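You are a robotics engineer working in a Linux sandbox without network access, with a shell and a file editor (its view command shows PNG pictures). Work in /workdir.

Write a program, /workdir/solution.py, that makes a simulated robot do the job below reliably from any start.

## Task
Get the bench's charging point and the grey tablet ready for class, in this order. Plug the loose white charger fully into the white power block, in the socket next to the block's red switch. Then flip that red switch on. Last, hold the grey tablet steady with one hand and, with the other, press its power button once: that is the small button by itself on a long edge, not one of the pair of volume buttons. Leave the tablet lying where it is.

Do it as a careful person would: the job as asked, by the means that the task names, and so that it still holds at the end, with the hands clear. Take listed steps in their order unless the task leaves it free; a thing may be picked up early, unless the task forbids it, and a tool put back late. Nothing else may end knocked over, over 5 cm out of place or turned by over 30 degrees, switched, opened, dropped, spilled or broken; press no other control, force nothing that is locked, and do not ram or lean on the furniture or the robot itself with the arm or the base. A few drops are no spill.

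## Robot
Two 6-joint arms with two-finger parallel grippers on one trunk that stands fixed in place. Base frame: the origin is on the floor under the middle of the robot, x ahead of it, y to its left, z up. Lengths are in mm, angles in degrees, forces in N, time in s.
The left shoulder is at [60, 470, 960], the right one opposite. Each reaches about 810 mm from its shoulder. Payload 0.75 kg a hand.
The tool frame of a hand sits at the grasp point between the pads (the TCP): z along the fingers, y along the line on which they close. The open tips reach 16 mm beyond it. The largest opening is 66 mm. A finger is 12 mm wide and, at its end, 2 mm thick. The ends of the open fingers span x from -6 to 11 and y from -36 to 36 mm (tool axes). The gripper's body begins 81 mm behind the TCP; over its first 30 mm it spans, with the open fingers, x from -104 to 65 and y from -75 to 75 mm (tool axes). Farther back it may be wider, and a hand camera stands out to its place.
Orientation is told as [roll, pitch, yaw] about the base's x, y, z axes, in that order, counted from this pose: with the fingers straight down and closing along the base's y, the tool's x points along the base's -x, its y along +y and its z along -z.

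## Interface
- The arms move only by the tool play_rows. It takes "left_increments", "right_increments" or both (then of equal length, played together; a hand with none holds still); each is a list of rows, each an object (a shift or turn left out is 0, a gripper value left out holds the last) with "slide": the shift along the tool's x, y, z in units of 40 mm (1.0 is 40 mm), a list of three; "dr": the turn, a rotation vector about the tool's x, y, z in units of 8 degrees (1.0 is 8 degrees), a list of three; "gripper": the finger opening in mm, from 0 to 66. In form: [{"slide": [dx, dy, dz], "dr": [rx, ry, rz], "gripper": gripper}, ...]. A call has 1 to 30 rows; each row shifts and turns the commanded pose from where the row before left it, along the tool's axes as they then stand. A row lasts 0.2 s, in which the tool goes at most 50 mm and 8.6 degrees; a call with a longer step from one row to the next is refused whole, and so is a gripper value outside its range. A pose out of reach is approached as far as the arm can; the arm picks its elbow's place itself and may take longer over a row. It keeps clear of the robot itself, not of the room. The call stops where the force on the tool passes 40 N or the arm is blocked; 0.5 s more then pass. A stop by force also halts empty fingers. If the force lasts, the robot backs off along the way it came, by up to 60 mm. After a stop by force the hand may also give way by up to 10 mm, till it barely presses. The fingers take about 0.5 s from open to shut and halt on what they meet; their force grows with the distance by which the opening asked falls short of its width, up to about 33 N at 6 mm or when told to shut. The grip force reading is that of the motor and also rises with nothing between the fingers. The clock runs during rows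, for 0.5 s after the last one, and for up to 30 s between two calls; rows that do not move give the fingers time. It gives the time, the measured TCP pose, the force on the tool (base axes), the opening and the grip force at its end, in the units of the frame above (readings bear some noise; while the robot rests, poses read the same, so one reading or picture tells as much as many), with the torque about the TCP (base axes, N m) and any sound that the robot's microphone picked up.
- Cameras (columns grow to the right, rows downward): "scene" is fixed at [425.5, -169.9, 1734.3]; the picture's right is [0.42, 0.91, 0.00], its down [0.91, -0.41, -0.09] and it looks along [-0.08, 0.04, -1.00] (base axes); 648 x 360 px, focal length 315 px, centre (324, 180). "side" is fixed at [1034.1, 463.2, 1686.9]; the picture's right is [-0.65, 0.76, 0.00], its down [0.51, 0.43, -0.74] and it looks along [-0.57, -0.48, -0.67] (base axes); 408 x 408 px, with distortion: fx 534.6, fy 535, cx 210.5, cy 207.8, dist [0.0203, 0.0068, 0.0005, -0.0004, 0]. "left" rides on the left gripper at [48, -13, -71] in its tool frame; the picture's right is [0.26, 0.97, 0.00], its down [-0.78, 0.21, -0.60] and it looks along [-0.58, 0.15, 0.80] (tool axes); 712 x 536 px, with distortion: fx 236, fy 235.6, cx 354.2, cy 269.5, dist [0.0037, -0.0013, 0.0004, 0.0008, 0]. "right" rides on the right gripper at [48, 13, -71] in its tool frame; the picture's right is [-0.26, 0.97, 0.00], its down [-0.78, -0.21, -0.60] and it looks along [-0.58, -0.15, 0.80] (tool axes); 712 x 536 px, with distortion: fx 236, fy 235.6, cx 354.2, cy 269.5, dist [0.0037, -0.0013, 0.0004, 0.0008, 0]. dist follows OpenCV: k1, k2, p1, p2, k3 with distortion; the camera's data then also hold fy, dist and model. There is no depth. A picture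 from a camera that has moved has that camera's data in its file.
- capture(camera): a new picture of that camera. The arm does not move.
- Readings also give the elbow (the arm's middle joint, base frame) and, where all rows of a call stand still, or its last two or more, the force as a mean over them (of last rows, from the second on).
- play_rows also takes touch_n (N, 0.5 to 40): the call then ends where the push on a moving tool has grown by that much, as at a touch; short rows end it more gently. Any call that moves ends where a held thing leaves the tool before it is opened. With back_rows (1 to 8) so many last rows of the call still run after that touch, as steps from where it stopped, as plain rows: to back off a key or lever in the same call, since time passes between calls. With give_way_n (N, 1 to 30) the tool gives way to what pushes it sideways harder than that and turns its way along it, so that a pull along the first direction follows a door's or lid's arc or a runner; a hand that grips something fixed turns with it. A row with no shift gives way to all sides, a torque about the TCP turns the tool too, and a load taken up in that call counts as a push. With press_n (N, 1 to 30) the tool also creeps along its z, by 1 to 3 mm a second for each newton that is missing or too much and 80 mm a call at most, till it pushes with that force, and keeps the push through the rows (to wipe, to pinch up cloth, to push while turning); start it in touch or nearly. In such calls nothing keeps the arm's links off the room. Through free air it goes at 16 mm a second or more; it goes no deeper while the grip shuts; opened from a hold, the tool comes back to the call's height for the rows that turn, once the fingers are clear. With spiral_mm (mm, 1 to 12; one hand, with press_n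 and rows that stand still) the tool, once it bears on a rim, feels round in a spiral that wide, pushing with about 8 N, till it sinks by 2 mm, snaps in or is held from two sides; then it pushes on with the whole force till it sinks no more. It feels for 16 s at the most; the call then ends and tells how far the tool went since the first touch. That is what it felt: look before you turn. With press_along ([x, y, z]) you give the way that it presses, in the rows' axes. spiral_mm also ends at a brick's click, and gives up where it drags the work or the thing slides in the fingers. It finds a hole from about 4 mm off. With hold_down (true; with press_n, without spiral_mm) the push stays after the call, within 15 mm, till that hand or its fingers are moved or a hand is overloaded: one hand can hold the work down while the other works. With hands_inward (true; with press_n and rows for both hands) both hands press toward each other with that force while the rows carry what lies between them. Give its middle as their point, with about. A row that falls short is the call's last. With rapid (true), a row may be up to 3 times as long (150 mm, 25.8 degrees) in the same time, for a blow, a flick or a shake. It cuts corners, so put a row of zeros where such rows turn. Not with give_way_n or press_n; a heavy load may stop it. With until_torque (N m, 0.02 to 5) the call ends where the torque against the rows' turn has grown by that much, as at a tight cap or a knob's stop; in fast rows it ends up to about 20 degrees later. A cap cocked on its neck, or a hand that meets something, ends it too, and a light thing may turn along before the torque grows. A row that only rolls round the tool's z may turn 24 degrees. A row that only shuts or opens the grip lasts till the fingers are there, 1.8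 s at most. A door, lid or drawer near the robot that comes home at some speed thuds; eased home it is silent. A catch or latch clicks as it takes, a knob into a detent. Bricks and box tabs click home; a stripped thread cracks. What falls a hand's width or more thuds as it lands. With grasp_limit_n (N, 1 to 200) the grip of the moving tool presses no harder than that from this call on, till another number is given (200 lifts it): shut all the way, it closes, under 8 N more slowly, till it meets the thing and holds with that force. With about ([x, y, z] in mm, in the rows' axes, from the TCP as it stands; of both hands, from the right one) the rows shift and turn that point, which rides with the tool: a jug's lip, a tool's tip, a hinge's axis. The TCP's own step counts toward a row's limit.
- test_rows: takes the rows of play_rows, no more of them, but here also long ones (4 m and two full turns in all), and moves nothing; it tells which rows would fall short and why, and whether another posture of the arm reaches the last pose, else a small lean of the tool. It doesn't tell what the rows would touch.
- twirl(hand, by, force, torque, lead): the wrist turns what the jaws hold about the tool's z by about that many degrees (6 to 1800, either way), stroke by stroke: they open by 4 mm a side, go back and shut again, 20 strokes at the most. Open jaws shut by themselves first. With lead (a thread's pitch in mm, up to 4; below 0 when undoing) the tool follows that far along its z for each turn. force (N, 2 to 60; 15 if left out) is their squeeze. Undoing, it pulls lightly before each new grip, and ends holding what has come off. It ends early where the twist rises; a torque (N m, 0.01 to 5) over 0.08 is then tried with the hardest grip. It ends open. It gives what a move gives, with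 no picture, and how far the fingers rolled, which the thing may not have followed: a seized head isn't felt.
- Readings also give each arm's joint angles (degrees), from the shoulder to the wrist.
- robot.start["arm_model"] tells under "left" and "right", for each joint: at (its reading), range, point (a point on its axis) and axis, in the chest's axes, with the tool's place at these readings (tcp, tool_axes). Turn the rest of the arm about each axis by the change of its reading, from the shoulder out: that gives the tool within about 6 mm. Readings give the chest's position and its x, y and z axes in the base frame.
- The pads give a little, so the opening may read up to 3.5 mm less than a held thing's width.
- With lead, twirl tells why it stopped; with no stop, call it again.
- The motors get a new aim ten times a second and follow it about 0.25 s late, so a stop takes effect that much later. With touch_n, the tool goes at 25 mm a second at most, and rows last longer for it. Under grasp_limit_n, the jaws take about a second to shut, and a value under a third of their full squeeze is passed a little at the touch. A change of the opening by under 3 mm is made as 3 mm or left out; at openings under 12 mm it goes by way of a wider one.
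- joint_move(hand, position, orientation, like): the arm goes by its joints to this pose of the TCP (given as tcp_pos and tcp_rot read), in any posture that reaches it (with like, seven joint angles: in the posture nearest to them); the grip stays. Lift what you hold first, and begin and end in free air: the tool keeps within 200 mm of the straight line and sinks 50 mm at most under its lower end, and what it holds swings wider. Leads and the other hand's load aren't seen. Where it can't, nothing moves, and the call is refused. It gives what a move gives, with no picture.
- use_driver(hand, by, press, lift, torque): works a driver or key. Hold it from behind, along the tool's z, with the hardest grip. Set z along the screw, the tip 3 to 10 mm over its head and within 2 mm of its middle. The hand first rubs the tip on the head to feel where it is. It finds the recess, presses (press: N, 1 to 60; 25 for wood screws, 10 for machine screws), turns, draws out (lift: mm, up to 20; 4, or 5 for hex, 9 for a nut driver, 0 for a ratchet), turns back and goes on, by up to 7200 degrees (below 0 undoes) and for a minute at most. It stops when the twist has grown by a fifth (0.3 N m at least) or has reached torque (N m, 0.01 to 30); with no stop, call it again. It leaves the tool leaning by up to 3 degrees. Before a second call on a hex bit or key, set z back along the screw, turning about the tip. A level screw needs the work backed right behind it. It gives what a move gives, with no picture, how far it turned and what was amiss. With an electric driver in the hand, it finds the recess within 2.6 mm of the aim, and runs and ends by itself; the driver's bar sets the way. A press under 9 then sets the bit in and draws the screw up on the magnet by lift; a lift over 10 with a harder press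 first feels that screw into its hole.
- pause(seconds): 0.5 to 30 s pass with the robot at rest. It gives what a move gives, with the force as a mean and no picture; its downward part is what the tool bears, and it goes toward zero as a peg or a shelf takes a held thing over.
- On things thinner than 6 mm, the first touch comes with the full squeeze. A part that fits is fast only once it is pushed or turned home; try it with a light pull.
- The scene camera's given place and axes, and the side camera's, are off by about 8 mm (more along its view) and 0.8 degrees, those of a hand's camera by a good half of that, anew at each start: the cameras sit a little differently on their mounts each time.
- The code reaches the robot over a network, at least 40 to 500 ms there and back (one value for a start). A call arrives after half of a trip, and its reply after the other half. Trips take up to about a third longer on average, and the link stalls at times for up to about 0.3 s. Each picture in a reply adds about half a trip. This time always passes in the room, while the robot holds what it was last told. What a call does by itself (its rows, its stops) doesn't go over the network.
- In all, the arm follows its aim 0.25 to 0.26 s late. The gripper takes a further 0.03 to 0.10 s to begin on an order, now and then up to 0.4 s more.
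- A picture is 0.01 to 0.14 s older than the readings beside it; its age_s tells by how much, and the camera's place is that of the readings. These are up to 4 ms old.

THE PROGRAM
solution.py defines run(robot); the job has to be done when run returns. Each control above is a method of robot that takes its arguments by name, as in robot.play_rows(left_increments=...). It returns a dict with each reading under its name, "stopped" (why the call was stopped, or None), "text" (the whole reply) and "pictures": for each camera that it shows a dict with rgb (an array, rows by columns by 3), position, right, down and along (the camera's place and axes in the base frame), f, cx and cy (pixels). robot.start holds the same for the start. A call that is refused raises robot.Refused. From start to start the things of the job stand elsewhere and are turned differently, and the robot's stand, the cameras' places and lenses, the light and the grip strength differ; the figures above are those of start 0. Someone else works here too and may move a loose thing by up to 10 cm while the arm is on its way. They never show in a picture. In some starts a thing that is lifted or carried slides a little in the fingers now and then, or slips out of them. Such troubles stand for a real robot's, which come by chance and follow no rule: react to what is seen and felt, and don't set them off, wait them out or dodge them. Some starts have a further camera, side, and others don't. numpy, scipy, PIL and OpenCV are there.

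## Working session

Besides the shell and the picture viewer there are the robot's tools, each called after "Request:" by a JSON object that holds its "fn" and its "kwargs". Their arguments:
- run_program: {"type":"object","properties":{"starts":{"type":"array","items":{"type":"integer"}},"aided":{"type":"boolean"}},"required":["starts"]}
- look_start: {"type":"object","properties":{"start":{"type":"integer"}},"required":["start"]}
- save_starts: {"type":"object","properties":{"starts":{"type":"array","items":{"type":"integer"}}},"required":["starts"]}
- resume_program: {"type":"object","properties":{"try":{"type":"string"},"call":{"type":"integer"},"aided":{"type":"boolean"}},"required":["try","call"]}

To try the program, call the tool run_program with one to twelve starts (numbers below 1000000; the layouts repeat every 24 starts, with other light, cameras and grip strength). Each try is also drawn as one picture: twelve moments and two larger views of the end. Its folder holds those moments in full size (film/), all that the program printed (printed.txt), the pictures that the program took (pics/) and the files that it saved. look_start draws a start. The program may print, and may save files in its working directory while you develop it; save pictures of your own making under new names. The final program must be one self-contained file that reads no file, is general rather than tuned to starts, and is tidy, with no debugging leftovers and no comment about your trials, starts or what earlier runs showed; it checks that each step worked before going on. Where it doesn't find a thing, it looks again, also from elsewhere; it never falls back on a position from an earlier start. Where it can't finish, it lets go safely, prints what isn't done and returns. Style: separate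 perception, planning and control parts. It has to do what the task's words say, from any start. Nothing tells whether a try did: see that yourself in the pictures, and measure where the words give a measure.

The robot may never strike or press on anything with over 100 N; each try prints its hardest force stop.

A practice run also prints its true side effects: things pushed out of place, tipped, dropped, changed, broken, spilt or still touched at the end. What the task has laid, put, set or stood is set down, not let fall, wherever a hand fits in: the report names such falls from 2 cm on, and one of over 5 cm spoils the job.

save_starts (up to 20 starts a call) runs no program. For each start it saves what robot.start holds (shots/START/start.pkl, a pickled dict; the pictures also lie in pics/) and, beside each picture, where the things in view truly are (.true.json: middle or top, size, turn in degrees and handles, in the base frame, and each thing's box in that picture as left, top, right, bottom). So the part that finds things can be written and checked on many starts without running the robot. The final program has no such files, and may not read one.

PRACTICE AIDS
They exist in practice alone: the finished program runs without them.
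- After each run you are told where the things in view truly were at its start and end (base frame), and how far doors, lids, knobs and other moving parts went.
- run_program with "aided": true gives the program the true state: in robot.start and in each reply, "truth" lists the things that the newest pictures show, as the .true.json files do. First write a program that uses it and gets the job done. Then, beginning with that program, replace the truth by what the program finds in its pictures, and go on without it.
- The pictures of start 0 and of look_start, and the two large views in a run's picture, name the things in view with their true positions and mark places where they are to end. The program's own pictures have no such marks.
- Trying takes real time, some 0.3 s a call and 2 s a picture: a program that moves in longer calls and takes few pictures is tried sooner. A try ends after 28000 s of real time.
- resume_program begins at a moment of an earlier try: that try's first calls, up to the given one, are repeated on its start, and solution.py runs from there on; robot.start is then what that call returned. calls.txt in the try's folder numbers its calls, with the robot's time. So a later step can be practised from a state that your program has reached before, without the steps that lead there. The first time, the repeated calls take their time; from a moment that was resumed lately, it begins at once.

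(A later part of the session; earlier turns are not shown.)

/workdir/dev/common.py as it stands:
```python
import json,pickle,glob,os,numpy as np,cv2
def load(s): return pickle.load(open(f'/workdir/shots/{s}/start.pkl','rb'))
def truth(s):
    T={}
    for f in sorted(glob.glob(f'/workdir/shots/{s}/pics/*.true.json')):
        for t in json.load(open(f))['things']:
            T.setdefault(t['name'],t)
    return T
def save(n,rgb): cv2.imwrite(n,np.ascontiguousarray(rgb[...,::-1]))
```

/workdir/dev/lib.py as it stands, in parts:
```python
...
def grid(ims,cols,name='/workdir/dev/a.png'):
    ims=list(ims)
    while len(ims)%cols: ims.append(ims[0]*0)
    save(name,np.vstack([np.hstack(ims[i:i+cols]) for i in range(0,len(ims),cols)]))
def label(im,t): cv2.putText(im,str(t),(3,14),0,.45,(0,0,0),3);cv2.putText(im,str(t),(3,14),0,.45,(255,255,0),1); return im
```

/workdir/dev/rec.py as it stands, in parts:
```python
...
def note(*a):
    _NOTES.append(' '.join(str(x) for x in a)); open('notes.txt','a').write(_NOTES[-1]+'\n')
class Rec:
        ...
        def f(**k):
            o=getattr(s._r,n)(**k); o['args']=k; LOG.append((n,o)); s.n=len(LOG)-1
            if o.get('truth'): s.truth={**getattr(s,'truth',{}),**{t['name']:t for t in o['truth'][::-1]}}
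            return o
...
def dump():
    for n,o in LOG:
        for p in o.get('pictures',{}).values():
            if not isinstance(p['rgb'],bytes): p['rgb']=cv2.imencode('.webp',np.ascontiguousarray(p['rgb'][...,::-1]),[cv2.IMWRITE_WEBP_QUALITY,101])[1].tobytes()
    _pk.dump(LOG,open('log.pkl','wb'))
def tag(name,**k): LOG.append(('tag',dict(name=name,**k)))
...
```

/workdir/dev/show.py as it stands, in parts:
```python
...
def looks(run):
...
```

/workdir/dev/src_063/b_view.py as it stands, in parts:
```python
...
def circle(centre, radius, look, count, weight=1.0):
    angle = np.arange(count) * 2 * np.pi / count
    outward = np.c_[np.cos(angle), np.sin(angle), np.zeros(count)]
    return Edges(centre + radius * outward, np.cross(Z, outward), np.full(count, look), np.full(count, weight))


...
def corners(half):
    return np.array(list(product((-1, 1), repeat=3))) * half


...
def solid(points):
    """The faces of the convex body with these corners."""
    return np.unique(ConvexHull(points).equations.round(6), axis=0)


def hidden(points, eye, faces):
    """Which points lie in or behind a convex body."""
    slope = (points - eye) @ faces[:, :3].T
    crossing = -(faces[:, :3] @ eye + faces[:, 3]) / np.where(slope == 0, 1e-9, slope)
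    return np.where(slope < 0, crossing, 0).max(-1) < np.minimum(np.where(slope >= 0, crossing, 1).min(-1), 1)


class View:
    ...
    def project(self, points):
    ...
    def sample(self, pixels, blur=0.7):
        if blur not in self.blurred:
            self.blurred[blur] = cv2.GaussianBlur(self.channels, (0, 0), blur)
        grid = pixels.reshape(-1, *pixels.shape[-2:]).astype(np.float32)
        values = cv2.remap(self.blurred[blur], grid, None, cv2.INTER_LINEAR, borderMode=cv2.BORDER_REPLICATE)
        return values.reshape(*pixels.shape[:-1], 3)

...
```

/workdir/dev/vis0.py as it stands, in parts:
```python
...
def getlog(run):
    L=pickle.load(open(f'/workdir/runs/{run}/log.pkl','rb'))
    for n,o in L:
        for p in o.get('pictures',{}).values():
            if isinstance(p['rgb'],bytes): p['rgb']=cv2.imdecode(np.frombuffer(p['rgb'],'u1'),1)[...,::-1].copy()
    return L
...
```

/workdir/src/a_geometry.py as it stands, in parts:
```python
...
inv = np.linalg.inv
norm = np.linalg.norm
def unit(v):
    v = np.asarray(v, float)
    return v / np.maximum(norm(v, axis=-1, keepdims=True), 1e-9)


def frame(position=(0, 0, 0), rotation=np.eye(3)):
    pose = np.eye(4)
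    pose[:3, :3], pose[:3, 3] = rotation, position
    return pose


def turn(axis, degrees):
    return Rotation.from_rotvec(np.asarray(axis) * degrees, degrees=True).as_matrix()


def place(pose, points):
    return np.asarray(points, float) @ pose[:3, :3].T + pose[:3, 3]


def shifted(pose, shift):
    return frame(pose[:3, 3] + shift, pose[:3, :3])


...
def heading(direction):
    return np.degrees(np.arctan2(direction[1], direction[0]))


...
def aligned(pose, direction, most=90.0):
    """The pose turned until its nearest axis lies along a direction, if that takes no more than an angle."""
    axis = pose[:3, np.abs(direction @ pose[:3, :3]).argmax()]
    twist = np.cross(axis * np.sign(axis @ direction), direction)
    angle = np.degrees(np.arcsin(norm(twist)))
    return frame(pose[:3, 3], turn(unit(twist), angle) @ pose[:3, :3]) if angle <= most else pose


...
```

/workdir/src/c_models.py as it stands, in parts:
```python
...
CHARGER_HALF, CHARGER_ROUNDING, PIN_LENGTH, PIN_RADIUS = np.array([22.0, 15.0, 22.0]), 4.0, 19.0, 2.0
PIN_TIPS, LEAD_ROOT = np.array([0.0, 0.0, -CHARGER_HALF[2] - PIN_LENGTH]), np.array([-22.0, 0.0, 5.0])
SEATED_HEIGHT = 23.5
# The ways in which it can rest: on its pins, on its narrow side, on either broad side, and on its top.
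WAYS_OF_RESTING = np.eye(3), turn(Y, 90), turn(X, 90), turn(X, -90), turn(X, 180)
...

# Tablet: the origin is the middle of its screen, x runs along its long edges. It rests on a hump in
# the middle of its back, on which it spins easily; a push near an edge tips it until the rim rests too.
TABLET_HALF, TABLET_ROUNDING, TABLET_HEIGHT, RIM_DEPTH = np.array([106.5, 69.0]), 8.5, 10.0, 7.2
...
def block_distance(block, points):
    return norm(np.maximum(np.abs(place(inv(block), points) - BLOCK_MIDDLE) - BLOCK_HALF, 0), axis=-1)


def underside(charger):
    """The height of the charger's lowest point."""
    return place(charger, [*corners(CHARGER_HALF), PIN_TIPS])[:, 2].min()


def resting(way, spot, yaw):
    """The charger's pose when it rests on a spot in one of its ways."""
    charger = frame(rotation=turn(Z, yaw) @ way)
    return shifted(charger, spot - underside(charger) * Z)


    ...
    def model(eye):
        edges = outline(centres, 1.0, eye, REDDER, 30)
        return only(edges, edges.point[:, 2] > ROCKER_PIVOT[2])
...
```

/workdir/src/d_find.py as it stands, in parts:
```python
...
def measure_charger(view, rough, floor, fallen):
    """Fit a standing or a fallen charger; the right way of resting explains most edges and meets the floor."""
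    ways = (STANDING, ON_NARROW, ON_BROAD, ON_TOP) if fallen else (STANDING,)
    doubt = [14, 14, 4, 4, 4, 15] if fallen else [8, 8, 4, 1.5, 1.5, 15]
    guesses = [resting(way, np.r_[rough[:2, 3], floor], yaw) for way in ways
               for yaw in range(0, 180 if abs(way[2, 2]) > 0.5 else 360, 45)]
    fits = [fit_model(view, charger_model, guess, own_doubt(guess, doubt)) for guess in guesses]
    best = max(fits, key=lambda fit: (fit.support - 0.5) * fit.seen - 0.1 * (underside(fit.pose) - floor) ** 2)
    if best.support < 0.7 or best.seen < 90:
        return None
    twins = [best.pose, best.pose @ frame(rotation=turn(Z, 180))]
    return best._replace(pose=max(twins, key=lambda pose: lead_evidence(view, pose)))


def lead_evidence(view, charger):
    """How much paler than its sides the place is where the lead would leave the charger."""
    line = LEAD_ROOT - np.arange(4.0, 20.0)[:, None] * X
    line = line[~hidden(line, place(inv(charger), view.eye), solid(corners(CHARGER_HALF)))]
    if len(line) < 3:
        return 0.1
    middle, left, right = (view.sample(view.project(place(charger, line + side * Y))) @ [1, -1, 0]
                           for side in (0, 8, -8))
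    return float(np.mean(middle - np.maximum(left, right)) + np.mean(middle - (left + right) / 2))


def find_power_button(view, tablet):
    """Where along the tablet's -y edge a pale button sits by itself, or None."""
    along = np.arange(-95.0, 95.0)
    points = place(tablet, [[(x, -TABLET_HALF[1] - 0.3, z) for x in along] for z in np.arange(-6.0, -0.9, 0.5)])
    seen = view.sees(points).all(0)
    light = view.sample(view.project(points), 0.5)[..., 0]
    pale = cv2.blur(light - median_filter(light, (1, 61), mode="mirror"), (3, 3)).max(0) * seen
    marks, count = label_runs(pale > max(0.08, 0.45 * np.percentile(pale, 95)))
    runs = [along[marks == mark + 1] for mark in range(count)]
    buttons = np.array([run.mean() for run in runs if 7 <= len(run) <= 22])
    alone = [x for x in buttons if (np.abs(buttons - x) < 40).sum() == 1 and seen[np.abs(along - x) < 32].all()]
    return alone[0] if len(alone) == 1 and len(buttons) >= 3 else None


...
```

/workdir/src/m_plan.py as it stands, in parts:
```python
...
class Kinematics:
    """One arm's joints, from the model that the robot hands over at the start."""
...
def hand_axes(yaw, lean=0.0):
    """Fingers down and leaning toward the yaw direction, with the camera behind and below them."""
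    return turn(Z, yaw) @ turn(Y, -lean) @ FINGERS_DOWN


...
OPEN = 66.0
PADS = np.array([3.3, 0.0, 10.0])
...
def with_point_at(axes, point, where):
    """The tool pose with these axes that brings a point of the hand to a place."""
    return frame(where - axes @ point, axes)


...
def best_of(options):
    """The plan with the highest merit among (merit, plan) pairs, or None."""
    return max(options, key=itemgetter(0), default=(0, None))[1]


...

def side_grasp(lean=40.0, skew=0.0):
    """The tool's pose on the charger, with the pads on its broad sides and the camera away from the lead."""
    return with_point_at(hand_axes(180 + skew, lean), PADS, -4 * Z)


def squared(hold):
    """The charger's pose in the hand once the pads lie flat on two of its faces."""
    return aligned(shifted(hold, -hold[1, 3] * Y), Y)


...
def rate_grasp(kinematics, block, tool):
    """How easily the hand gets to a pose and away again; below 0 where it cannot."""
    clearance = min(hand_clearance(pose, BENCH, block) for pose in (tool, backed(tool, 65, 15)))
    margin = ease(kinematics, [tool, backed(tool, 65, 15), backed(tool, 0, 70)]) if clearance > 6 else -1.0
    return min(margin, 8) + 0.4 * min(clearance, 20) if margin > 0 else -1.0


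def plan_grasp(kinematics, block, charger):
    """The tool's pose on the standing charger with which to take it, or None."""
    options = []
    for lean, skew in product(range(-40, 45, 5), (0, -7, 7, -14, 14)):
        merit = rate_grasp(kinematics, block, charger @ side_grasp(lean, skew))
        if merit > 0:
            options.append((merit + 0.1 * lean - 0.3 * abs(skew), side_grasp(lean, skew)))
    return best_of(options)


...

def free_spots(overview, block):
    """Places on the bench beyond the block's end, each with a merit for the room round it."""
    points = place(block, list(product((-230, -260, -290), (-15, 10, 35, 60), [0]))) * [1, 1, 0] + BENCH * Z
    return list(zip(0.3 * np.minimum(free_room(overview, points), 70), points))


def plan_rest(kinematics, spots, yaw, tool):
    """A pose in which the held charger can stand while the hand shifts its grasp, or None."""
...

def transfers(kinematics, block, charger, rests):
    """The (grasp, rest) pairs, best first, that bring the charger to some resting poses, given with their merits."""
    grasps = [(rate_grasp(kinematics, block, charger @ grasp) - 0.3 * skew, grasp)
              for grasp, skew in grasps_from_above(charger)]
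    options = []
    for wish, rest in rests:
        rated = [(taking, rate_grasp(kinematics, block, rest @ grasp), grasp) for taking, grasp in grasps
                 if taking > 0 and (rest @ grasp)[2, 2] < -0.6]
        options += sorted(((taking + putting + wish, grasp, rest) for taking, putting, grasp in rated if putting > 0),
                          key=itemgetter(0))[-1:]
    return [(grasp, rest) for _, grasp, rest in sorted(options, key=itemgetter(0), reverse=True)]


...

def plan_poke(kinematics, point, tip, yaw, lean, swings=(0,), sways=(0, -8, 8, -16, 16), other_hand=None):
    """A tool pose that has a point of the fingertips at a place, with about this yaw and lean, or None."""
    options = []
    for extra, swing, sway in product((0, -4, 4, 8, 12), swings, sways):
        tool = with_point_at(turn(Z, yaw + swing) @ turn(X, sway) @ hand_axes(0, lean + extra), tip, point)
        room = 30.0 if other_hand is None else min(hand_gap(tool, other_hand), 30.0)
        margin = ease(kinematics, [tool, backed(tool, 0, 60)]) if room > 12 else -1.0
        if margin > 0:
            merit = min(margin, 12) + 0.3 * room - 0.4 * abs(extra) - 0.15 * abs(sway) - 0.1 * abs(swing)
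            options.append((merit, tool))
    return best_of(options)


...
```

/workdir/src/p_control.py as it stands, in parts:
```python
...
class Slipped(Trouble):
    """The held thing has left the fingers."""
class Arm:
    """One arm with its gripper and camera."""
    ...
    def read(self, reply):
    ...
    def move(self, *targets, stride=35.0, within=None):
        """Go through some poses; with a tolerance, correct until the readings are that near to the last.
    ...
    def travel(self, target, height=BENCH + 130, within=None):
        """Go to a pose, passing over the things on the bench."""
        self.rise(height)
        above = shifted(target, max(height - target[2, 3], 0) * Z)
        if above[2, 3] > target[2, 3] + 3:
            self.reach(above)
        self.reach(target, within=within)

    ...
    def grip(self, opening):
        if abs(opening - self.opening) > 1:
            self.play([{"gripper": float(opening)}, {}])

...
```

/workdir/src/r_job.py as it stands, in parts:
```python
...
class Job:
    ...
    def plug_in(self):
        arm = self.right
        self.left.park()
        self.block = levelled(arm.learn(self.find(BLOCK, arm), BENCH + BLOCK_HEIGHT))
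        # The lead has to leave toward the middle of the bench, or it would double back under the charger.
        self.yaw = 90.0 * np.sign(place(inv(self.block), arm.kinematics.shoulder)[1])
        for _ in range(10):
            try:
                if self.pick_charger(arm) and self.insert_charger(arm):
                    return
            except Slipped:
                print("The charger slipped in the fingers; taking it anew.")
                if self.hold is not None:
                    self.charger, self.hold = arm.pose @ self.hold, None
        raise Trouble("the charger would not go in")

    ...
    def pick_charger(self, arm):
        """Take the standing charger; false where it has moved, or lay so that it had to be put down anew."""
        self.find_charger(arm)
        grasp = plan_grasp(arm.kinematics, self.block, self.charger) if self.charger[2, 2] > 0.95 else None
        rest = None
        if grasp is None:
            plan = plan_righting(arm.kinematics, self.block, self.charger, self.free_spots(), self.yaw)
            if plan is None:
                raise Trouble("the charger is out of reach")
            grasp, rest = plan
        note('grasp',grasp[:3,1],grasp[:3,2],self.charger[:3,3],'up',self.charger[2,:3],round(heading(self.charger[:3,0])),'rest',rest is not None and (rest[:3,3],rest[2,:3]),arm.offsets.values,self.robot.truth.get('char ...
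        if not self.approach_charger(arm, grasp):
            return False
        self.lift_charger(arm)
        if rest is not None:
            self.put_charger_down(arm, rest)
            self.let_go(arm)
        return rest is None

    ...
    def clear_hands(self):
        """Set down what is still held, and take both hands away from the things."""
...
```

View /workdir/dev/a.png

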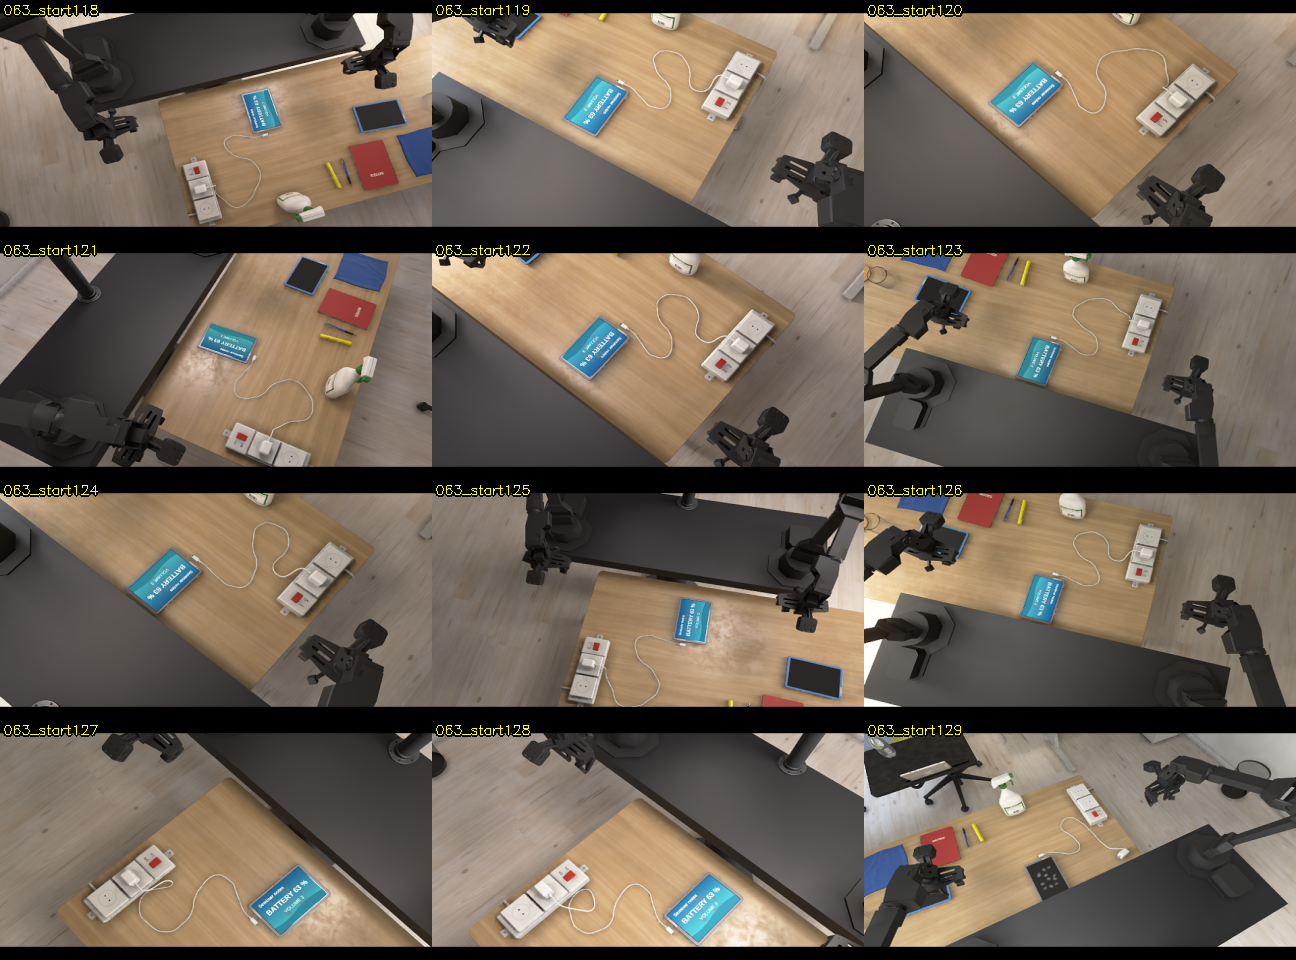

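```bash
cd /workdir/dev; cat lib.py; cat > t54.py <<'EOF'
"""collect first looks at fallen chargers, with truth"""
from show import *
import pickle
def cases(run):
    out=[]
    for i,l in enumerate(looks(run)):
        fs=[f for f in l['fits'] if f['model']=='charger_model']
        if len(fs)>=4:
            tr=[t for t in l['reply'].get('truth',[]) if t['name']=='charger']
            best=max(fs,key=lambda f:(f['fit'][1]-.5)*f['fit'][2]-.1*(underside(f['fit'][0])-705)**2)
            if best['fit'][1]>.7 and tr: out.append((i,l,best['fit'][0],tr[0]))
    return out
if __name__=='__main__':
    ims=[]
    for run in sys.argv[1:]:
        for i,l,pose,tr in cases(run):
            v=l['view']; c=v.project(pose[:3,3]).astype(int); im=np.pad(v.rgb,((110,110),(110,110),(0,0)))[c[1]+20:c[1]+200,c[0]+20:c[0]+200]
            if np.cos(np.radians(heading(pose[:3,0])-tr['yaw']))<0 and abs(pose[2,0])<.5: pose=pose@frame(rotation=turn(Z,180))
            im=np.ascontiguousarray(im); p=(v.project(place(pose,LEAD_ROOT))-c+90).astype(int); cv2.circle(im,tuple(p),2,(255,0,0),-1)
            ims.append(label(im,f"{run[-3:]} {i} {np.abs(pose[2,:3]).argmax()}"))
    print(len(ims)); grid(ims,7)
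EOF
python3 t54.py 064_start113 064_start114
```

```text
import glob,pickle,json,sys
for _f in sorted(glob.glob('/workdir/src/[a-y]_*.py')): exec(compile(open(_f).read(),_f,'exec'),globals())
from common import load,truth,save
from vis0 import pics,getlog
np.set_printoptions(precision=2,suppress=True,linewidth=200)
def toolpose(o,h): return frame(o[h+'_tcp_pos'],Rotation.from_euler('xyz',o[h+'_tcp_rot'],degrees=True).as_matrix()@FINGERS_DOWN)
def draw(view,model,pose,im=None,k=1,col=(0,255,0)):
    if im is None: im=cv2.resize(view.rgb,None,fx=k,fy=k,interpolation=cv2.INTER_CUBIC)
    e=visible_edges(view,model,pose); P=place(pose,e.point); u=(view.project(P)+.5)*k-.5; n=view.outward(P,e.along@pose[:3,:3].T)
    for a,b in zip(u,n): cv2.line(im,tuple((a*16).astype(int)),tuple(((a+b*4)*16).astype(int)),col,1,cv2.LINE_AA,4)
    return im
def crop(im,c,w,h,k=1): return cv2.getRectSubPix(im,(w,h),(float(c[0]*k),float(c[1]*k)))
def grid(ims,cols,name='/workdir/dev/a.png'):
    ims=list(ims)
    while len(ims)%cols: ims.append(ims[0]*0)
    save(name,np.vstack([np.hstack(ims[i:i+cols]) for i in range(0,len(ims),cols)]))
def label(im,t): cv2.putText(im,str(t),(3,14),0,.45,(0,0,0),3);cv2.putText(im,str(t),(3,14),0,.45,(255,255,0),1); return im
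38
```

View /workdir/dev/a.png

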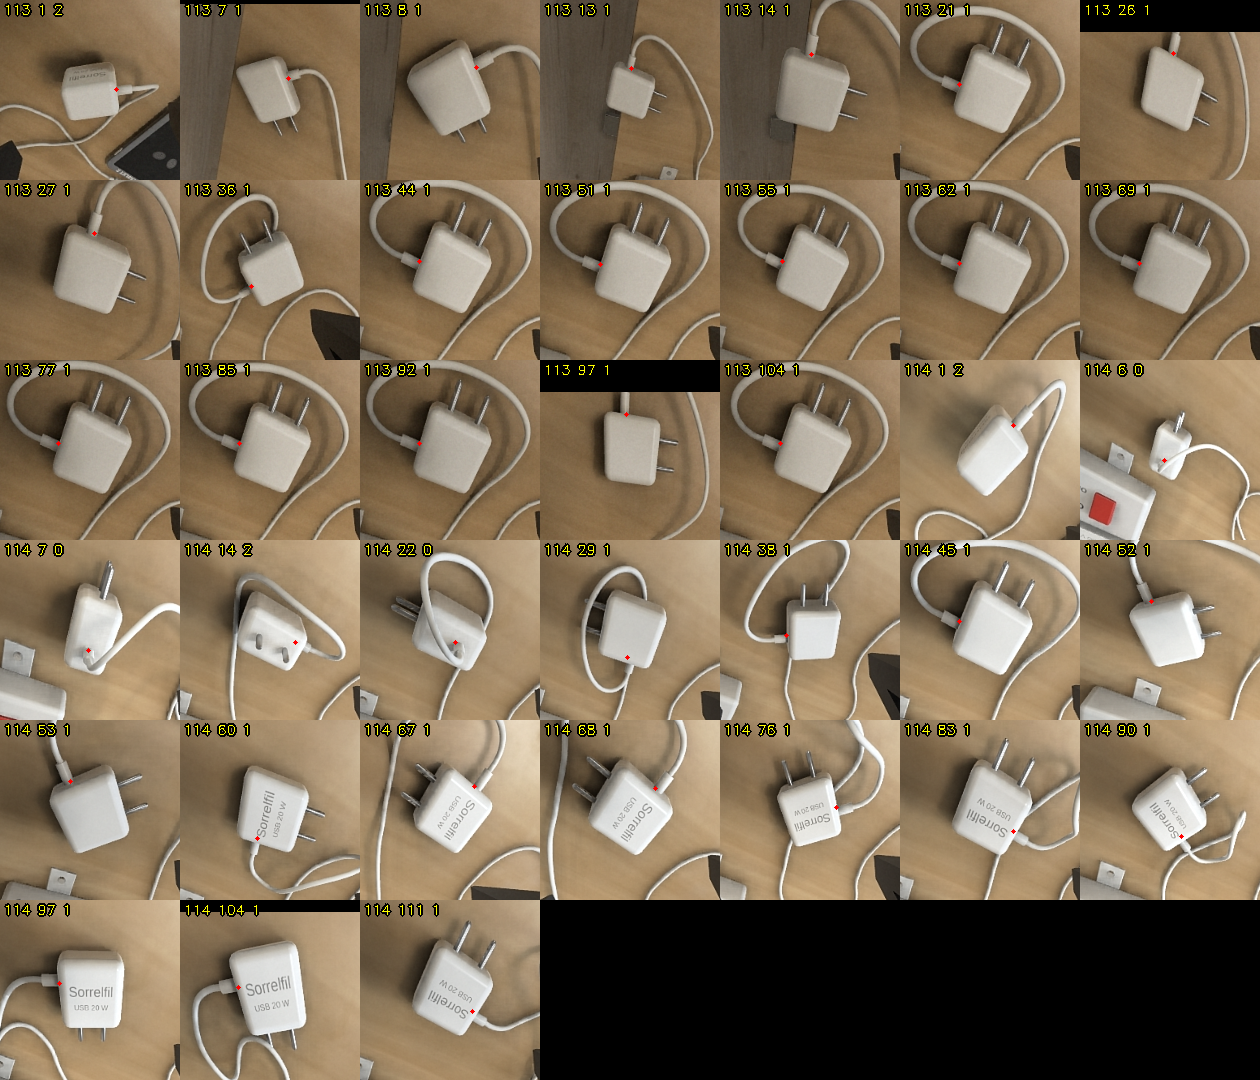

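```bash
cd /workdir/dev; cat > t55.py <<'EOF'
from t54 import *
import os
def ev(view,charger):
    eye=place(inv(charger),view.eye)
    line = LEAD_ROOT - np.arange(3.0, 14.0)[:, None] * X
    line = line[~hidden(line, eye, solid(corners(CHARGER_HALF)))]
    if len(line) < 3: return 0.1
    across=8*unit(np.cross(eye-LEAD_ROOT,X))
    middle, left, right = (view.sample(view.project(place(charger, line + side * across))) @ [1, -1, 0] for side in (0, 1, -1))
    return float(np.mean(middle - np.maximum(left, right)) + np.mean(middle - (left + right) / 2))
def ev2(view,charger):
    eye=place(inv(charger),view.eye)
    line = LEAD_ROOT - np.arange(3.0, 20.0)[:, None] * X
    line = line[~hidden(line, eye, solid(corners(CHARGER_HALF)))][:9]
    if len(line) < 3: return 0.1
    across=8*unit(np.cross(eye-LEAD_ROOT,X))
    middle, left, right = (view.sample(view.project(place(charger, line + side * across))) @ [1, -1, 0] for side in (0, 1, -1))
    return float(np.mean(middle - np.maximum(left, right)) + np.mean(middle - (left + right) / 2))
for d in sorted(glob.glob('/workdir/runs/0[3-6]*')):
    run=os.path.basename(d)
    if not os.path.exists(d+'/log.pkl'): continue
    try: C=cases(run)
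    except Exception as e: continue
    for i,l,pose,tr in C:
        if np.cos(np.radians(heading(pose[:3,0])-tr['yaw']))<0 and abs(pose[2,0])<.5: pose=pose@frame(rotation=turn(Z,180))
        tw=pose@frame(rotation=turn(Z,180)); v=l['view']
        r=np.array([[f(v,pose),f(v,tw)] for f in (lead_evidence,ev,ev2)])
        print(run,i,np.abs(pose[2,:3]).argmax(),r.ravel(),(r[:,0]>r[:,1]).astype(int),flush=True)
EOF
timeout 550 python3 t55.py > t55.out; wc -l t55.out; awk '{print $NF, $(NF-1), $(NF-2)}' t55.out | sort | uniq -c; grep -v '\[1 1 1\]' t55.out | head -30
```

```text
51 t55.out
      4 0] 0 [0
      9 1] 1 [0
     38 1] 1 [1
064_start113 7 1 [-0.29 -0.13  1.71 -0.    1.98 -0.03] [0 1 1]
064_start113 26 1 [-0.12 -0.02  2.02 -0.03  2.12 -0.03] [0 1 1]
064_start113 27 1 [-0.34 -0.1   1.88  0.01  2.19  0.02] [0 1 1]
064_start114 6 0 [-0.46  0.1  -0.42  0.1  -0.41  0.1 ] [0 0 0]
064_start114 7 0 [-0.15  0.1  -0.18  0.1  -0.15  0.1 ] [0 0 0]
064_start114 22 0 [-0.74  0.1  -0.74  0.1  -0.78  0.1 ] [0 0 0]
064_start114 29 1 [-0.41 -0.12 -0.56 -0.25 -0.57 -0.07] [0 0 0]
064_start114 67 1 [-0.87 -0.05 -0.02 -0.03  0.03 -0.04] [0 1 1]
064_start114 68 1 [-0.8  -0.18  0.55  0.01  0.66 -0.01] [0 1 1]
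064_start114 76 1 [-0.7  -0.05  0.6  -0.05  0.66 -0.07] [0 1 1]
064_start114 83 1 [-0.03 -0.02  1.44 -0.03  1.49 -0.02] [0 1 1]
064_start114 104 1 [-0.18 -0.01  2.02  0.01  2.22 -0.01] [0 1 1]
064_start114 111 1 [-0.26  0.    1.63 -0.03  1.63 -0.02] [0 1 1]
```

```bash
cd /workdir; python3 - <<'EOF'
import re
def sub(f,a,b):
    s=open(f).read(); assert s.count(a)==1,(f,a[:40],s.count(a)); open(f,'w').write(s.replace(a,b))
def between(f,a,b,new):
    s=open(f).read(); i=s.index(a); j=s.index(b,i); open(f,'w').write(s[:i]+new+s[j:])
f='src/d_find.py'
between(f,'    twins = [best.pose','def find_power_button','''    twins = [best.pose, best.pose @ frame(rotation=turn(Z, 180))]
    return best._replace(pose=max(twins, key=lambda pose: lead_evidence(view, pose) - pose[2, 0]))


def lead_evidence(view, charger):
    """How much paler than its sides the place is where the lead would leave the charger."""
    eye = place(inv(charger), view.eye)
    line = LEAD_ROOT - np.arange(3.0, 20.0)[:, None] * X
    line = line[~hidden(line, eye, solid(corners(CHARGER_HALF)))][:9]
    if len(line) < 3:
        return 0.1
    across = 8 * unit(np.cross(eye - LEAD_ROOT, X))
    middle, left, right = (view.sample(view.project(place(charger, line + side * across))) @ [1, -1, 0]
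                           for side in (0, 1, -1))
    return float(np.mean(middle - np.maximum(left, right)) + np.mean(middle - (left + right) / 2))


''')
f='src/c_models.py'
between(f,'# The ways in which it can rest','\n# Tablet:','''# The ways in which it can rest: on its pins, on its narrow side, on a broad side, and on its top.
STANDING, ON_NARROW, ON_BROAD, ON_TOP = np.eye(3), turn(Y, 90), turn(X, 90), turn(X, 180)
''')
f='src/m_plan.py'
between(f,'def side_grasp','def squared','''def side_grasp(lean=40.0, skew=0.0, up=Z):
    """The tool's pose on the charger, with the pads on its broad sides and the camera away from the lead."""
    return with_point_at(turn(up, skew) @ hand_axes(180, lean), PADS, -4 * Z)


''')
between(f,'def plan_grasp','def free_spots','''def side_grasps(charger):
    """The grasps that can be shifted into the one for plugging in, each with how well it is liked."""
    up = charger[2, :3]
    leans = range(-40, 45, 5) if up[2] > 0.95 else (-40, -45, -50) if up[0] < -0.95 else ()
    return [(0.1 * lean - 0.3 * abs(skew), side_grasp(lean, skew, up))
            for lean, skew in product(leans, (0, -7, 7, -14, 14))]


def grasps_from_above(charger):
    """Grasps on the charger however it lies, each with how well it is liked; they miss the lead."""
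    up = charger[2, :3]
    for across, lean, skew in product((Y, -Y, X, -X), (0, -20, 20, -45, 45), (0, -12, 12)):
        if abs(across @ up) < 0.5:
            along = turn(across, lean) @ unit(across * (across @ up) - up)
            spot = np.array([0, -7 * along[1], -10]) if across[0] else -4 * Z
            if across[1] or along[2] > -0.78:
                axes = turn(up, skew) @ np.column_stack([np.cross(across, along), across, along])
                yield -0.3 * abs(skew), with_point_at(axes, PADS, spot)


def reachable(kinematics, block, charger, grasps):
    """Those grasps that the hand gets to with the charger in this pose, each with its merit."""
    rated = [(rate_grasp(kinematics, block, charger @ grasp), liking, grasp) for liking, grasp in grasps
             if (charger @ grasp)[2, 2] < -0.6]
    return [(merit + liking, grasp) for merit, liking, grasp in rated if merit > 0]


def plan_grasp(kinematics, block, charger):
    """The tool's pose on the charger with which to take it for plugging in, or None."""
    return best_of(reachable(kinematics, block, charger, side_grasps(charger)))


''')
between(f,'def transfers','def plan_poke','''def next_way(charger):
    """It will not stay on its pins if let go, so it is righted by way of its top and then its narrow side."""
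    return (STANDING, ON_TOP, ON_NARROW)[np.abs(charger[2, :3]).argmax()]


def rate_onward(kinematics, block, charger):
    """How easily a resting charger can be taken for its next quarter turn."""
    way = next_way(charger)
    grasps = side_grasps(charger) if way is STANDING else [
        (liking, grasp) for liking, grasp in grasps_from_above(charger) if way[2] @ grasp[:3, 2] < -0.6]
    return max((merit for merit, _ in reachable(kinematics, block, charger, grasps)), default=-10.0)


def plan_righting(kinematics, block, charger, spots, lead_yaw):
    """A grasp on a charger that lies badly and a better pose in which to put it down, or None.

    It gets its next quarter turn where one grasp can do that, else it is laid so that the next one can.
    """
    spot = best_of((merit + 0.05 * norm(spot - kinematics.shoulder), spot) for merit, spot in spots)
    grasps = reachable(kinematics, block, charger, grasps_from_above(charger))
    for way in (next_way(charger), aligned(charger, Z)[:3, :3]):
        options = []
        for yaw in range(0, 360, 20) if way is not STANDING else ():
            rest = resting(way, spot, yaw)
            both = reachable(kinematics, block, rest, grasps)
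            if both:
                merit, grasp = max(both, key=itemgetter(0))
                merit += rate_onward(kinematics, block, rest) + 3 * rest[:3, 0] @ turn(Z, lead_yaw)[:, 0]
                options.append((merit, (grasp, rest)))
        if options:
            return best_of(options)
    return None


''')
f='src/r_job.py'
sub(f,"        grasp = plan_grasp(arm.kinematics, self.block, self.charger) if self.charger[2, 2] > 0.95 else None\n        rest = None\n","        grasp, rest = plan_grasp(arm.kinematics, self.block, self.charger), None\n")
sub(f,"for _ in range(10):\n            try:","for _ in range(20):\n            try:")
EOF
cd dev; cat > t53.py <<'EOF'
from lib import *
import time
L=getlog('063_start129'); st=L[0][1]; kin=Kinematics(st,'right')
rng=np.random.default_rng(int(sys.argv[1])); names=['stand','narrow','broad','obroad','top']; W=[STANDING,ON_NARROW,ON_BROAD,turn(X,-90),ON_TOP]
def nm(c): return names[int(np.argmax([w[2]@c[2,:3] for w in W]))]
for k in range(int(sys.argv[2])):
    sx,sy=[(627,-285),(577,-235),(627,-235),(627,-185),(577,-285)][rng.integers(5)]; block=frame([sx,sy,756.])
    p=np.array([rng.uniform(235,600),rng.uniform(-300,60),705.]) if k%4 else np.array([sx+rng.uniform(-90,100),sy+rng.uniform(-25,25),756.])
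    if k==0: p=np.array([245.,-240,705])
    if p[2]<710 and block_distance(block,p+20*Z)<30: continue
    c=resting(W[rng.choice([1,2,2,3,3,4])],p,rng.uniform(0,360)); out=[]; t=time.time()
    if k==0: c=resting(ON_NARROW,p,-168+180*int(sys.argv[1]))
    c0=c; spot=[(.1*(q[1]-sy),q) for q in place(block,list(product((-230,-260,-290),(-15,10,35,60),[-51])))]
    for step in range(8):
        g=plan_grasp(kin,block,c)
        if g is not None: out.append('OK' if plan_rest(kin,spot,-90,g) is not None else 'NOREST'); break
        r=plan_righting(kin,block,c,spot,-90.)
        if r is None: out.append('FAIL'); break
        c=r[1]; out.append(nm(c)+'%d'%heading(c[:3,0] if abs(c[2,0])<.5 else c[:3,1]))
        c=frame(c[:3,3]+np.r_[rng.normal(size=2)*5,0],turn(Z,rng.normal()*6)@c[:3,:3])
    print(nm(c0),p.round(),(p-block[:3,3]).round()[:2],round(heading(-c0[:3,2])),out,round(time.time()-t,1),flush=True)
EOF
(timeout 500 python3 t53.py 0 24 > o0.txt &) ; timeout 500 python3 t53.py 1 24; sleep 5; cat o0.txt
```

```text
narrow [ 245. -240.  705.] [-382.   -5.] -168 ['OK'] 0.1
broad [390.  -2. 705.] [-187.  233.] -123 ['top-160', 'narrow-170', 'OK'] 1.7
broad [ 401. -252.  705.] [-226.   33.] -125 ['top-100', 'narrow-170', 'OK'] 2.3
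top [ 500. -105.  705.] [-127.   80.] -170 ['top-60', 'narrow-150', 'OK'] 4.2
top [ 545. -184.  756.] [-82.   1.] -105 ['top-54', 'narrow49', 'OK'] 7.5
obroad [421. -29. 705.] [-206.  206.] -37 ['top0', 'narrow30', 'OK'] 1.8
narrow [547.  10. 705.] [-80. 245.] 136 ['FAIL'] 1.2
broad [ 335. -297.  705.] [-242.  -62.] -38 ['top-160', 'narrow-170', 'OK'] 1.8
top [ 516. -286.  756.] [-61.  -1.] 52 ['narrow170', 'OK'] 1.4
obroad [570.  -2. 705.] [-57. 233.] -131 ['top19', 'narrow30', 'OK'] 2.5
obroad [ 295. -165.  705.] [-332.   20.] 24 ['top59', 'narrow-150', 'OK'] 3.1
narrow [ 466. -163.  705.] [-161.   22.] 81 ['FAIL'] 0.0
obroad [ 619. -217.  756.] [-8. 18.] 138 ['top19', 'narrow30', 'OK'] 2.4
broad [ 262. -207.  705.] [-365.   78.] 5 ['top-100', 'narrow-170', 'OK'] 2.1
obroad [541. -38. 705.] [-36. 197.] 41 ['obroad-148', 'top-160', 'narrow-170', 'OK'] 3.3
obroad [524. -27. 705.] [-53. 258.] 125 ['FAIL'] 0.7
top [ 618. -235.  756.] [41.  0.] 118 ['top-92', 'narrow-170', 'OK'] 3.6
obroad [ 427. -246.  705.] [-150.   39.] -103 ['FAIL'] 0.0
broad [343.   5. 705.] [-284.  240.] 135 ['broad-135', 'top-40', 'narrow-150', 'OK'] 4.5
obroad [ 348. -158.  705.] [-279.   27.] -111 ['top59', 'narrow-150', 'OK'] 3.6
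broad [ 583. -259.  756.] [  6. -24.] -92 ['top-160', 'top-87', 'narrow-170', 'OK'] 5.8
top [456. -10. 705.] [-121.  225.] -43 ['top-93', 'narrow-170', 'OK'] 3.1
narrow [316. -98. 705.] [-311.   87.] -40 ['OK'] 0.1
obroad [456.  10. 705.] [-171.  195.] 174 ['top59', 'narrow-150', 'OK'] 3.4
narrow [ 245. -240.  705.] [-332.   45.] 12 ['narrow1', 'OK'] 1.7
obroad [433.  37. 705.] [-144.  322.] -156 ['top-59', 'narrow170', 'OK'] 2.3
obroad [ 344. -148.  705.] [-283.  137.] -80 ['top0', 'narrow-170', 'OK'] 2.0
top [485. -66. 705.] [-92. 219.] -22 ['top-92', 'narrow170', 'OK'] 4.7
top [ 714. -192.  756.] [87. -7.] -64 ['top-54', 'narrow-150', 'OK'] 5.2
obroad [266.  -0. 705.] [-361.  185.] -167 ['obroad-96', 'top59', 'narrow-150', 'OK'] 4.4
broad [ 307. -267.  705.] [-320.  -32.] -61 ['top-80', 'narrow-150', 'OK'] 2.6
obroad [ 573. -141.  705.] [-54.  94.] -106 ['obroad-96', 'top19', 'narrow-150', 'OK'] 3.1
obroad [ 622. -213.  756.] [45. 22.] -49 ['obroad-158', 'top-160', 'narrow-170', 'OK'] 2.2
top [ 535. -127.  705.] [-42. 108.] 174 ['top-76', 'narrow-170', 'OK'] 3.3
narrow [502. -79. 705.] [-125.  106.] -170 ['narrow-139', 'OK'] 4.5
obroad [ 697. -257.  756.] [ 70. -22.] 65 ['obroad-105', 'top19', 'narrow30', 'OK'] 3.7
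broad [531. -98. 705.] [-46. 137.] -121 ['broad-151', 'top-160', 'top-94', 'narrow-170', 'OK'] 6.8
narrow [387.  -1. 705.] [-190.  234.] -49 ['narrow1', 'OK'] 3.0
obroad [491.  40. 705.] [-136.  325.] -139 ['top0', 'narrow-170', 'OK'] 2.1
obroad [ 596. -297.  756.] [-31. -12.] -133 ['top0', 'narrow-170', 'OK'] 2.2
obroad [532. -60. 705.] [-45. 225.] -117 ['top-59', 'narrow170', 'OK'] 2.1
top [ 296. -158.  705.] [-281.  127.] -68 ['narrow170', 'OK'] 1.1
obroad [ 426. -268.  705.] [-151.   17.] 116 ['FAIL'] 0.0
obroad [ 488. -271.  756.] [-89.  14.] 122 ['top-59', 'narrow170', 'OK'] 1.6
obroad [ 377. -277.  705.] [-250.  -42.] -58 ['top19', 'narrow30', 'OK'] 1.9
```

```bash
cd /workdir; cat > dev/e35.py <<'EOF'
def run(robot):
    robot=Rec(robot); job=Job(robot); arm=job.right; rng=np.random.default_rng(int(abs(arm.joints[0])*100))
    _carry=job.carry_charger; todo=list(PLACES)
    def carry(arm):
        _carry(arm); note('HELD',robot.n,arm.reply['clock'],robot.truth.get('charger',{}).get('yaw'))
        if not todo: return
        if todo.pop(0)=='block':
            arm.move(shifted(arm.pose,np.r_[rng.uniform(-30,10),rng.uniform(-10,25),rng.uniform(-10,5)]))
        else:
            tool=with_point_at(hand_axes(rng.uniform(0,90),rng.uniform(20,40)),PADS,np.array([rng.uniform(300,450),rng.uniform(-160,-60),835.]))
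            arm.travel(tool)
        where=arm.pose@job.hold; arm.grip(OPEN); robot.pause(seconds=1); robot.capture(camera='scene')
        note('DROP',where[:3,3],robot.truth.get('charger')); raise Slipped('test')
    job.carry_charger=carry
    try:
        job.plug_in(); note('DONE',robot.truth.get('charger')); job.clear_hands()
    except Trouble as t: print('TROUBLE',t)
    finally: dump()
PLACES=['bench','block']
_look=Arm.look
def _l(self,*a,**k):
    v=_look(self,*a,**k); tag('look',hand=self.hand,pose=v.pose,tool=self.pose,opening=self.opening); return v
Arm.look=_l
_fit=fit_model
def fit_model(view,model,prior,sigma,*a,**k):
    f=_fit(view,model,prior,sigma,*a,**k); tag('fit',model=model.__qualname__.split('.')[0],prior=prior,sigma=sigma,fit=tuple(f),view=view.pose); return f
EOF
python3 - <<'EOF'
f='/workdir/src/r_job.py'; s=open(f).read()
i=s.index("        note('grasp'"); j=s.index('\n',i)
s=s[:i]+"        tr=self.robot.truth.get('charger',{}); note('grasp',self.robot.n,self.charger[:3,3].round(),'up',self.charger[2,:3].round(1),round(heading(self.charger[:3,0])),'z',grasp[:3,2].round(1),'->',rest is not None and rest[2,:3].round(),'| true',tr.get('centre'),tr.get('yaw'),tr.get('tilt')) #D"+s[j:]
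s=s.replace('''                print("The charger slipped in the fingers; taking it anew.")\n''','''                print("The charger slipped in the fingers; taking it anew.")\n                note('SLIP',self.robot.n) #D\n''')
open(f,'w').write(s)
EOF
cat > dev/rb.sh <<'EOF'
#!/bin/bash
for d in /workdir/runs/$1*; do echo "== $(basename $d)"; grep -E "^(grasp|HELD|DROP|SLIP|DONE|TROUBLE)|approach 0\.[0-5]" $d/notes.txt | sed -E "s/'name': 'charger', //; s/'size': \[[^]]*\], //; s/array//g; s/'centre'://; s/'foot_top_z':.*//; s/\.0([],])/\1/g; s/\.([] ])/\1/g; s/  +/ /g" | cut -c1-150; done
EOF
dev/mk.sh e35.py
```

```text
(no output)
```

Request:
{"fn": "run_program", "kwargs": {"starts": [113,114,116], "aided": true}}

```text
start 113: the program ran to its end; ended at 1023 s after 597 calls; force stops 0; side effects: none; picture: runs/065_start113/film.png
truly, at the start (base frame, mm): charger middle [362.0, -39.0, 736.0], turned -40.0 degrees; desk socket middle [627.0, -235.0, 746.0], turned -90.0 degrees; power block switch middle [547.0, -230.0, 748.0], turned to -12.0 degrees (shut -12.0, open 12.0); tablet middle [340.0, 120.0, 710.0], turned 90.0 degrees; grey tablet power button middle [418.0, 52.0, 712.0], slid to -0.0 (shut 0.0, open 0.0); charging plug middle [465.0, 101.0, 708.0], turned 0.0 degrees; charging lead middle [490.0, -23.0, 711.0]
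truly, at the end (base frame, mm): charger middle [408.0, -178.0, 730.0], turned 168.0 degrees; desk socket middle [627.0, -235.0, 746.0], turned -90.0 degrees; power block switch middle [547.0, -230.0, 748.0], turned to -12.0 degrees (shut -12.0, open 12.0); tablet middle [340.0, 120.0, 710.0], turned 90.0 degrees; grey tablet power button middle [418.0, 52.0, 712.0], slid to -0.0 (shut 0.0, open 0.0); charging plug middle [456.0, -191.0, 708.0], turned 149.0 degrees; charging lead middle [377.0, -236.0, 723.0]; tablet middle [510.0, 615.0, 710.0], turned 176.0 degrees
truly, parts that move: power block switch turns from -12 (shut) to 12 (open) degrees: -12 at the start, -12 to -12 on the way, -12 at the end; grey tablet power button slides from 0 (shut) to 0 (open) mm: -0 at the start, -0 to -0 on the way, -0 at the end; spray bottle trigger turns from 0 (shut) to 20 (open) degrees: -0 at the start, -0 to -0 on the way, -0 at the end; grey tablet volume down button slides from 0 (shut) to 0 (open) mm: -0 at the start, -0 to -0 on the way, -0 at the end; grey tablet volume up button slides from 0 (shut) to 0 (open) mm: -0 at the start, -0 to -0 on the way, -0 at the end
The charger slipped in the fingers; taking it anew.
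The charger slipped in the fingers; taking it anew.
The charger slipped in the fingers; taking it anew.
The charger slipped in the fingers; taking it anew.
The charger slipped in the fingers; taking it anew.
The charger slipped in the fingers; taking it anew.
TROUBLE the charger would not go in

start 114: the program ran to its end; ended at 55 s after 33 calls; force stops 0; side effects: none; picture: runs/065_start114/film.png
truly, at the start (base frame, mm): charger middle [306.0, -75.0, 736.0], turned -6.0 degrees; desk socket middle [577.0, -235.0, 746.0], turned -90.0 degrees; power block switch middle [497.0, -230.0, 748.0], turned to -12.0 degrees (shut -12.0, open 12.0); tablet middle [290.0, 120.0, 710.0], turned 90.0 degrees; charging plug middle [415.0, 101.0, 708.0], turned 0.0 degrees; charging lead middle [416.0, -15.0, 710.0]; spray bottle trigger middle [730.0, 63.0, 930.0], turned to -0.0 degrees (shut 0.0, open 20.0); spray bottle middle [730.0, 100.0, 840.0], turned 90.0 degrees
truly, at the end (base frame, mm): charger middle [590.0, -155.0, 722.0], turned 144.0 degrees; desk socket middle [577.0, -235.0, 746.0], turned -90.0 degrees; power block switch middle [497.0, -230.0, 748.0], turned to -12.0 degrees (shut -12.0, open 12.0); tablet middle [290.0, 120.0, 710.0], turned 90.0 degrees; charging lead middle [508.0, -40.0, 714.0]; spray bottle trigger middle [730.0, 63.0, 930.0], turned to -0.0 degrees (shut 0.0, open 20.0); spray bottle middle [730.0, 100.0, 840.0], turned 90.0 degrees; charging plug middle [415.0, 101.0, 708.0], turned 0.0 degrees; tablet middle [460.0, 615.0, 710.0], turned 176.0 degrees; highlighter middle [671.0, 315.0, 713.0], turned 95.0 degrees; pen middle [680.0, 375.0, 710.0], turned -4.0 degrees; notebook middle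 [675.0, 500.0, 711.0], turned -93.0 degrees
truly, parts that move: power block switch turns from -12 (shut) to 12 (open) degrees: -12 at the start, -12 to -12 on the way, -12 at the end; spray bottle trigger turns from 0 (shut) to 20 (open) degrees: -0 at the start, -0 to -0 on the way, -0 at the end; grey tablet power button slides from 0 (shut) to 0 (open) mm: -0 at the start, -0 to -0 on the way, -0 at the end; grey tablet volume down button slides from 0 (shut) to 0 (open) mm: -0 at the start, -0 to -0 on the way, -0 at the end; grey tablet volume up button slides from 0 (shut) to 0 (open) mm: -0 at the start, -0 to -0 on the way, -0 at the end
The charger slipped in the fingers; taking it anew.
TROUBLE the charger is out of reach

start 116: the program ran to its end; ended at 448 s after 222 calls; force stops 0; side effects: none; picture: runs/065_start116/film.png
truly, at the start (base frame, mm): charger middle [392.0, -140.0, 736.0], turned -59.0 degrees; desk socket middle [627.0, -285.0, 746.0], turned -90.0 degrees; power block switch middle [547.0, -280.0, 748.0], turned to -12.0 degrees (shut -12.0, open 12.0); tablet middle [340.0, 70.0, 710.0], turned 90.0 degrees; grey tablet power button middle [418.0, 2.0, 712.0], slid to -0.0 (shut 0.0, open 0.0); charging plug middle [465.0, 51.0, 708.0], turned 0.0 degrees; charging lead middle [515.0, -94.0, 711.0]; spray bottle trigger middle [780.0, 13.0, 930.0], turned to -0.0 degrees (shut 0.0, open 20.0)
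truly, at the end (base frame, mm): charger middle [647.0, -291.0, 771.0], turned -149.0 degrees; desk socket middle [627.0, -285.0, 746.0], turned -90.0 degrees; power block switch middle [547.0, -280.0, 748.0], turned to -12.0 degrees (shut -12.0, open 12.0); tablet middle [340.0, 70.0, 710.0], turned 90.0 degrees; charging lead middle [532.0, -133.0, 729.0]; tablet middle [510.0, 565.0, 710.0], turned 176.0 degrees; spray bottle trigger middle [780.0, 13.0, 930.0], turned to -0.0 degrees (shut 0.0, open 20.0)
truly, parts that move: power block switch turns from -12 (shut) to 12 (open) degrees: -12 at the start, -12 to -12 on the way, -12 at the end; grey tablet power button slides from 0 (shut) to 0 (open) mm: -0 at the start, -0 to -0 on the way, -0 at the end; spray bottle trigger turns from 0 (shut) to 20 (open) degrees: -0 at the start, -0 to -0 on the way, -0 at the end; grey tablet volume down button slides from 0 (shut) to 0 (open) mm: -0 at the start, -0 to -0 on the way, -0 at the end; grey tablet volume up button slides from 0 (shut) to 0 (open) mm: -0 at the start, -0 to -0 on the way, -0 at the end
The charger slipped in the fingers; taking it anew.
The charger slipped in the fingers; taking it anew.
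The charger slipped in the fingers; taking it anew.
The charger slipped in the fingers; taking it anew.
The charger slipped in the fingers; taking it anew.
TROUBLE the charger is out of reach
```

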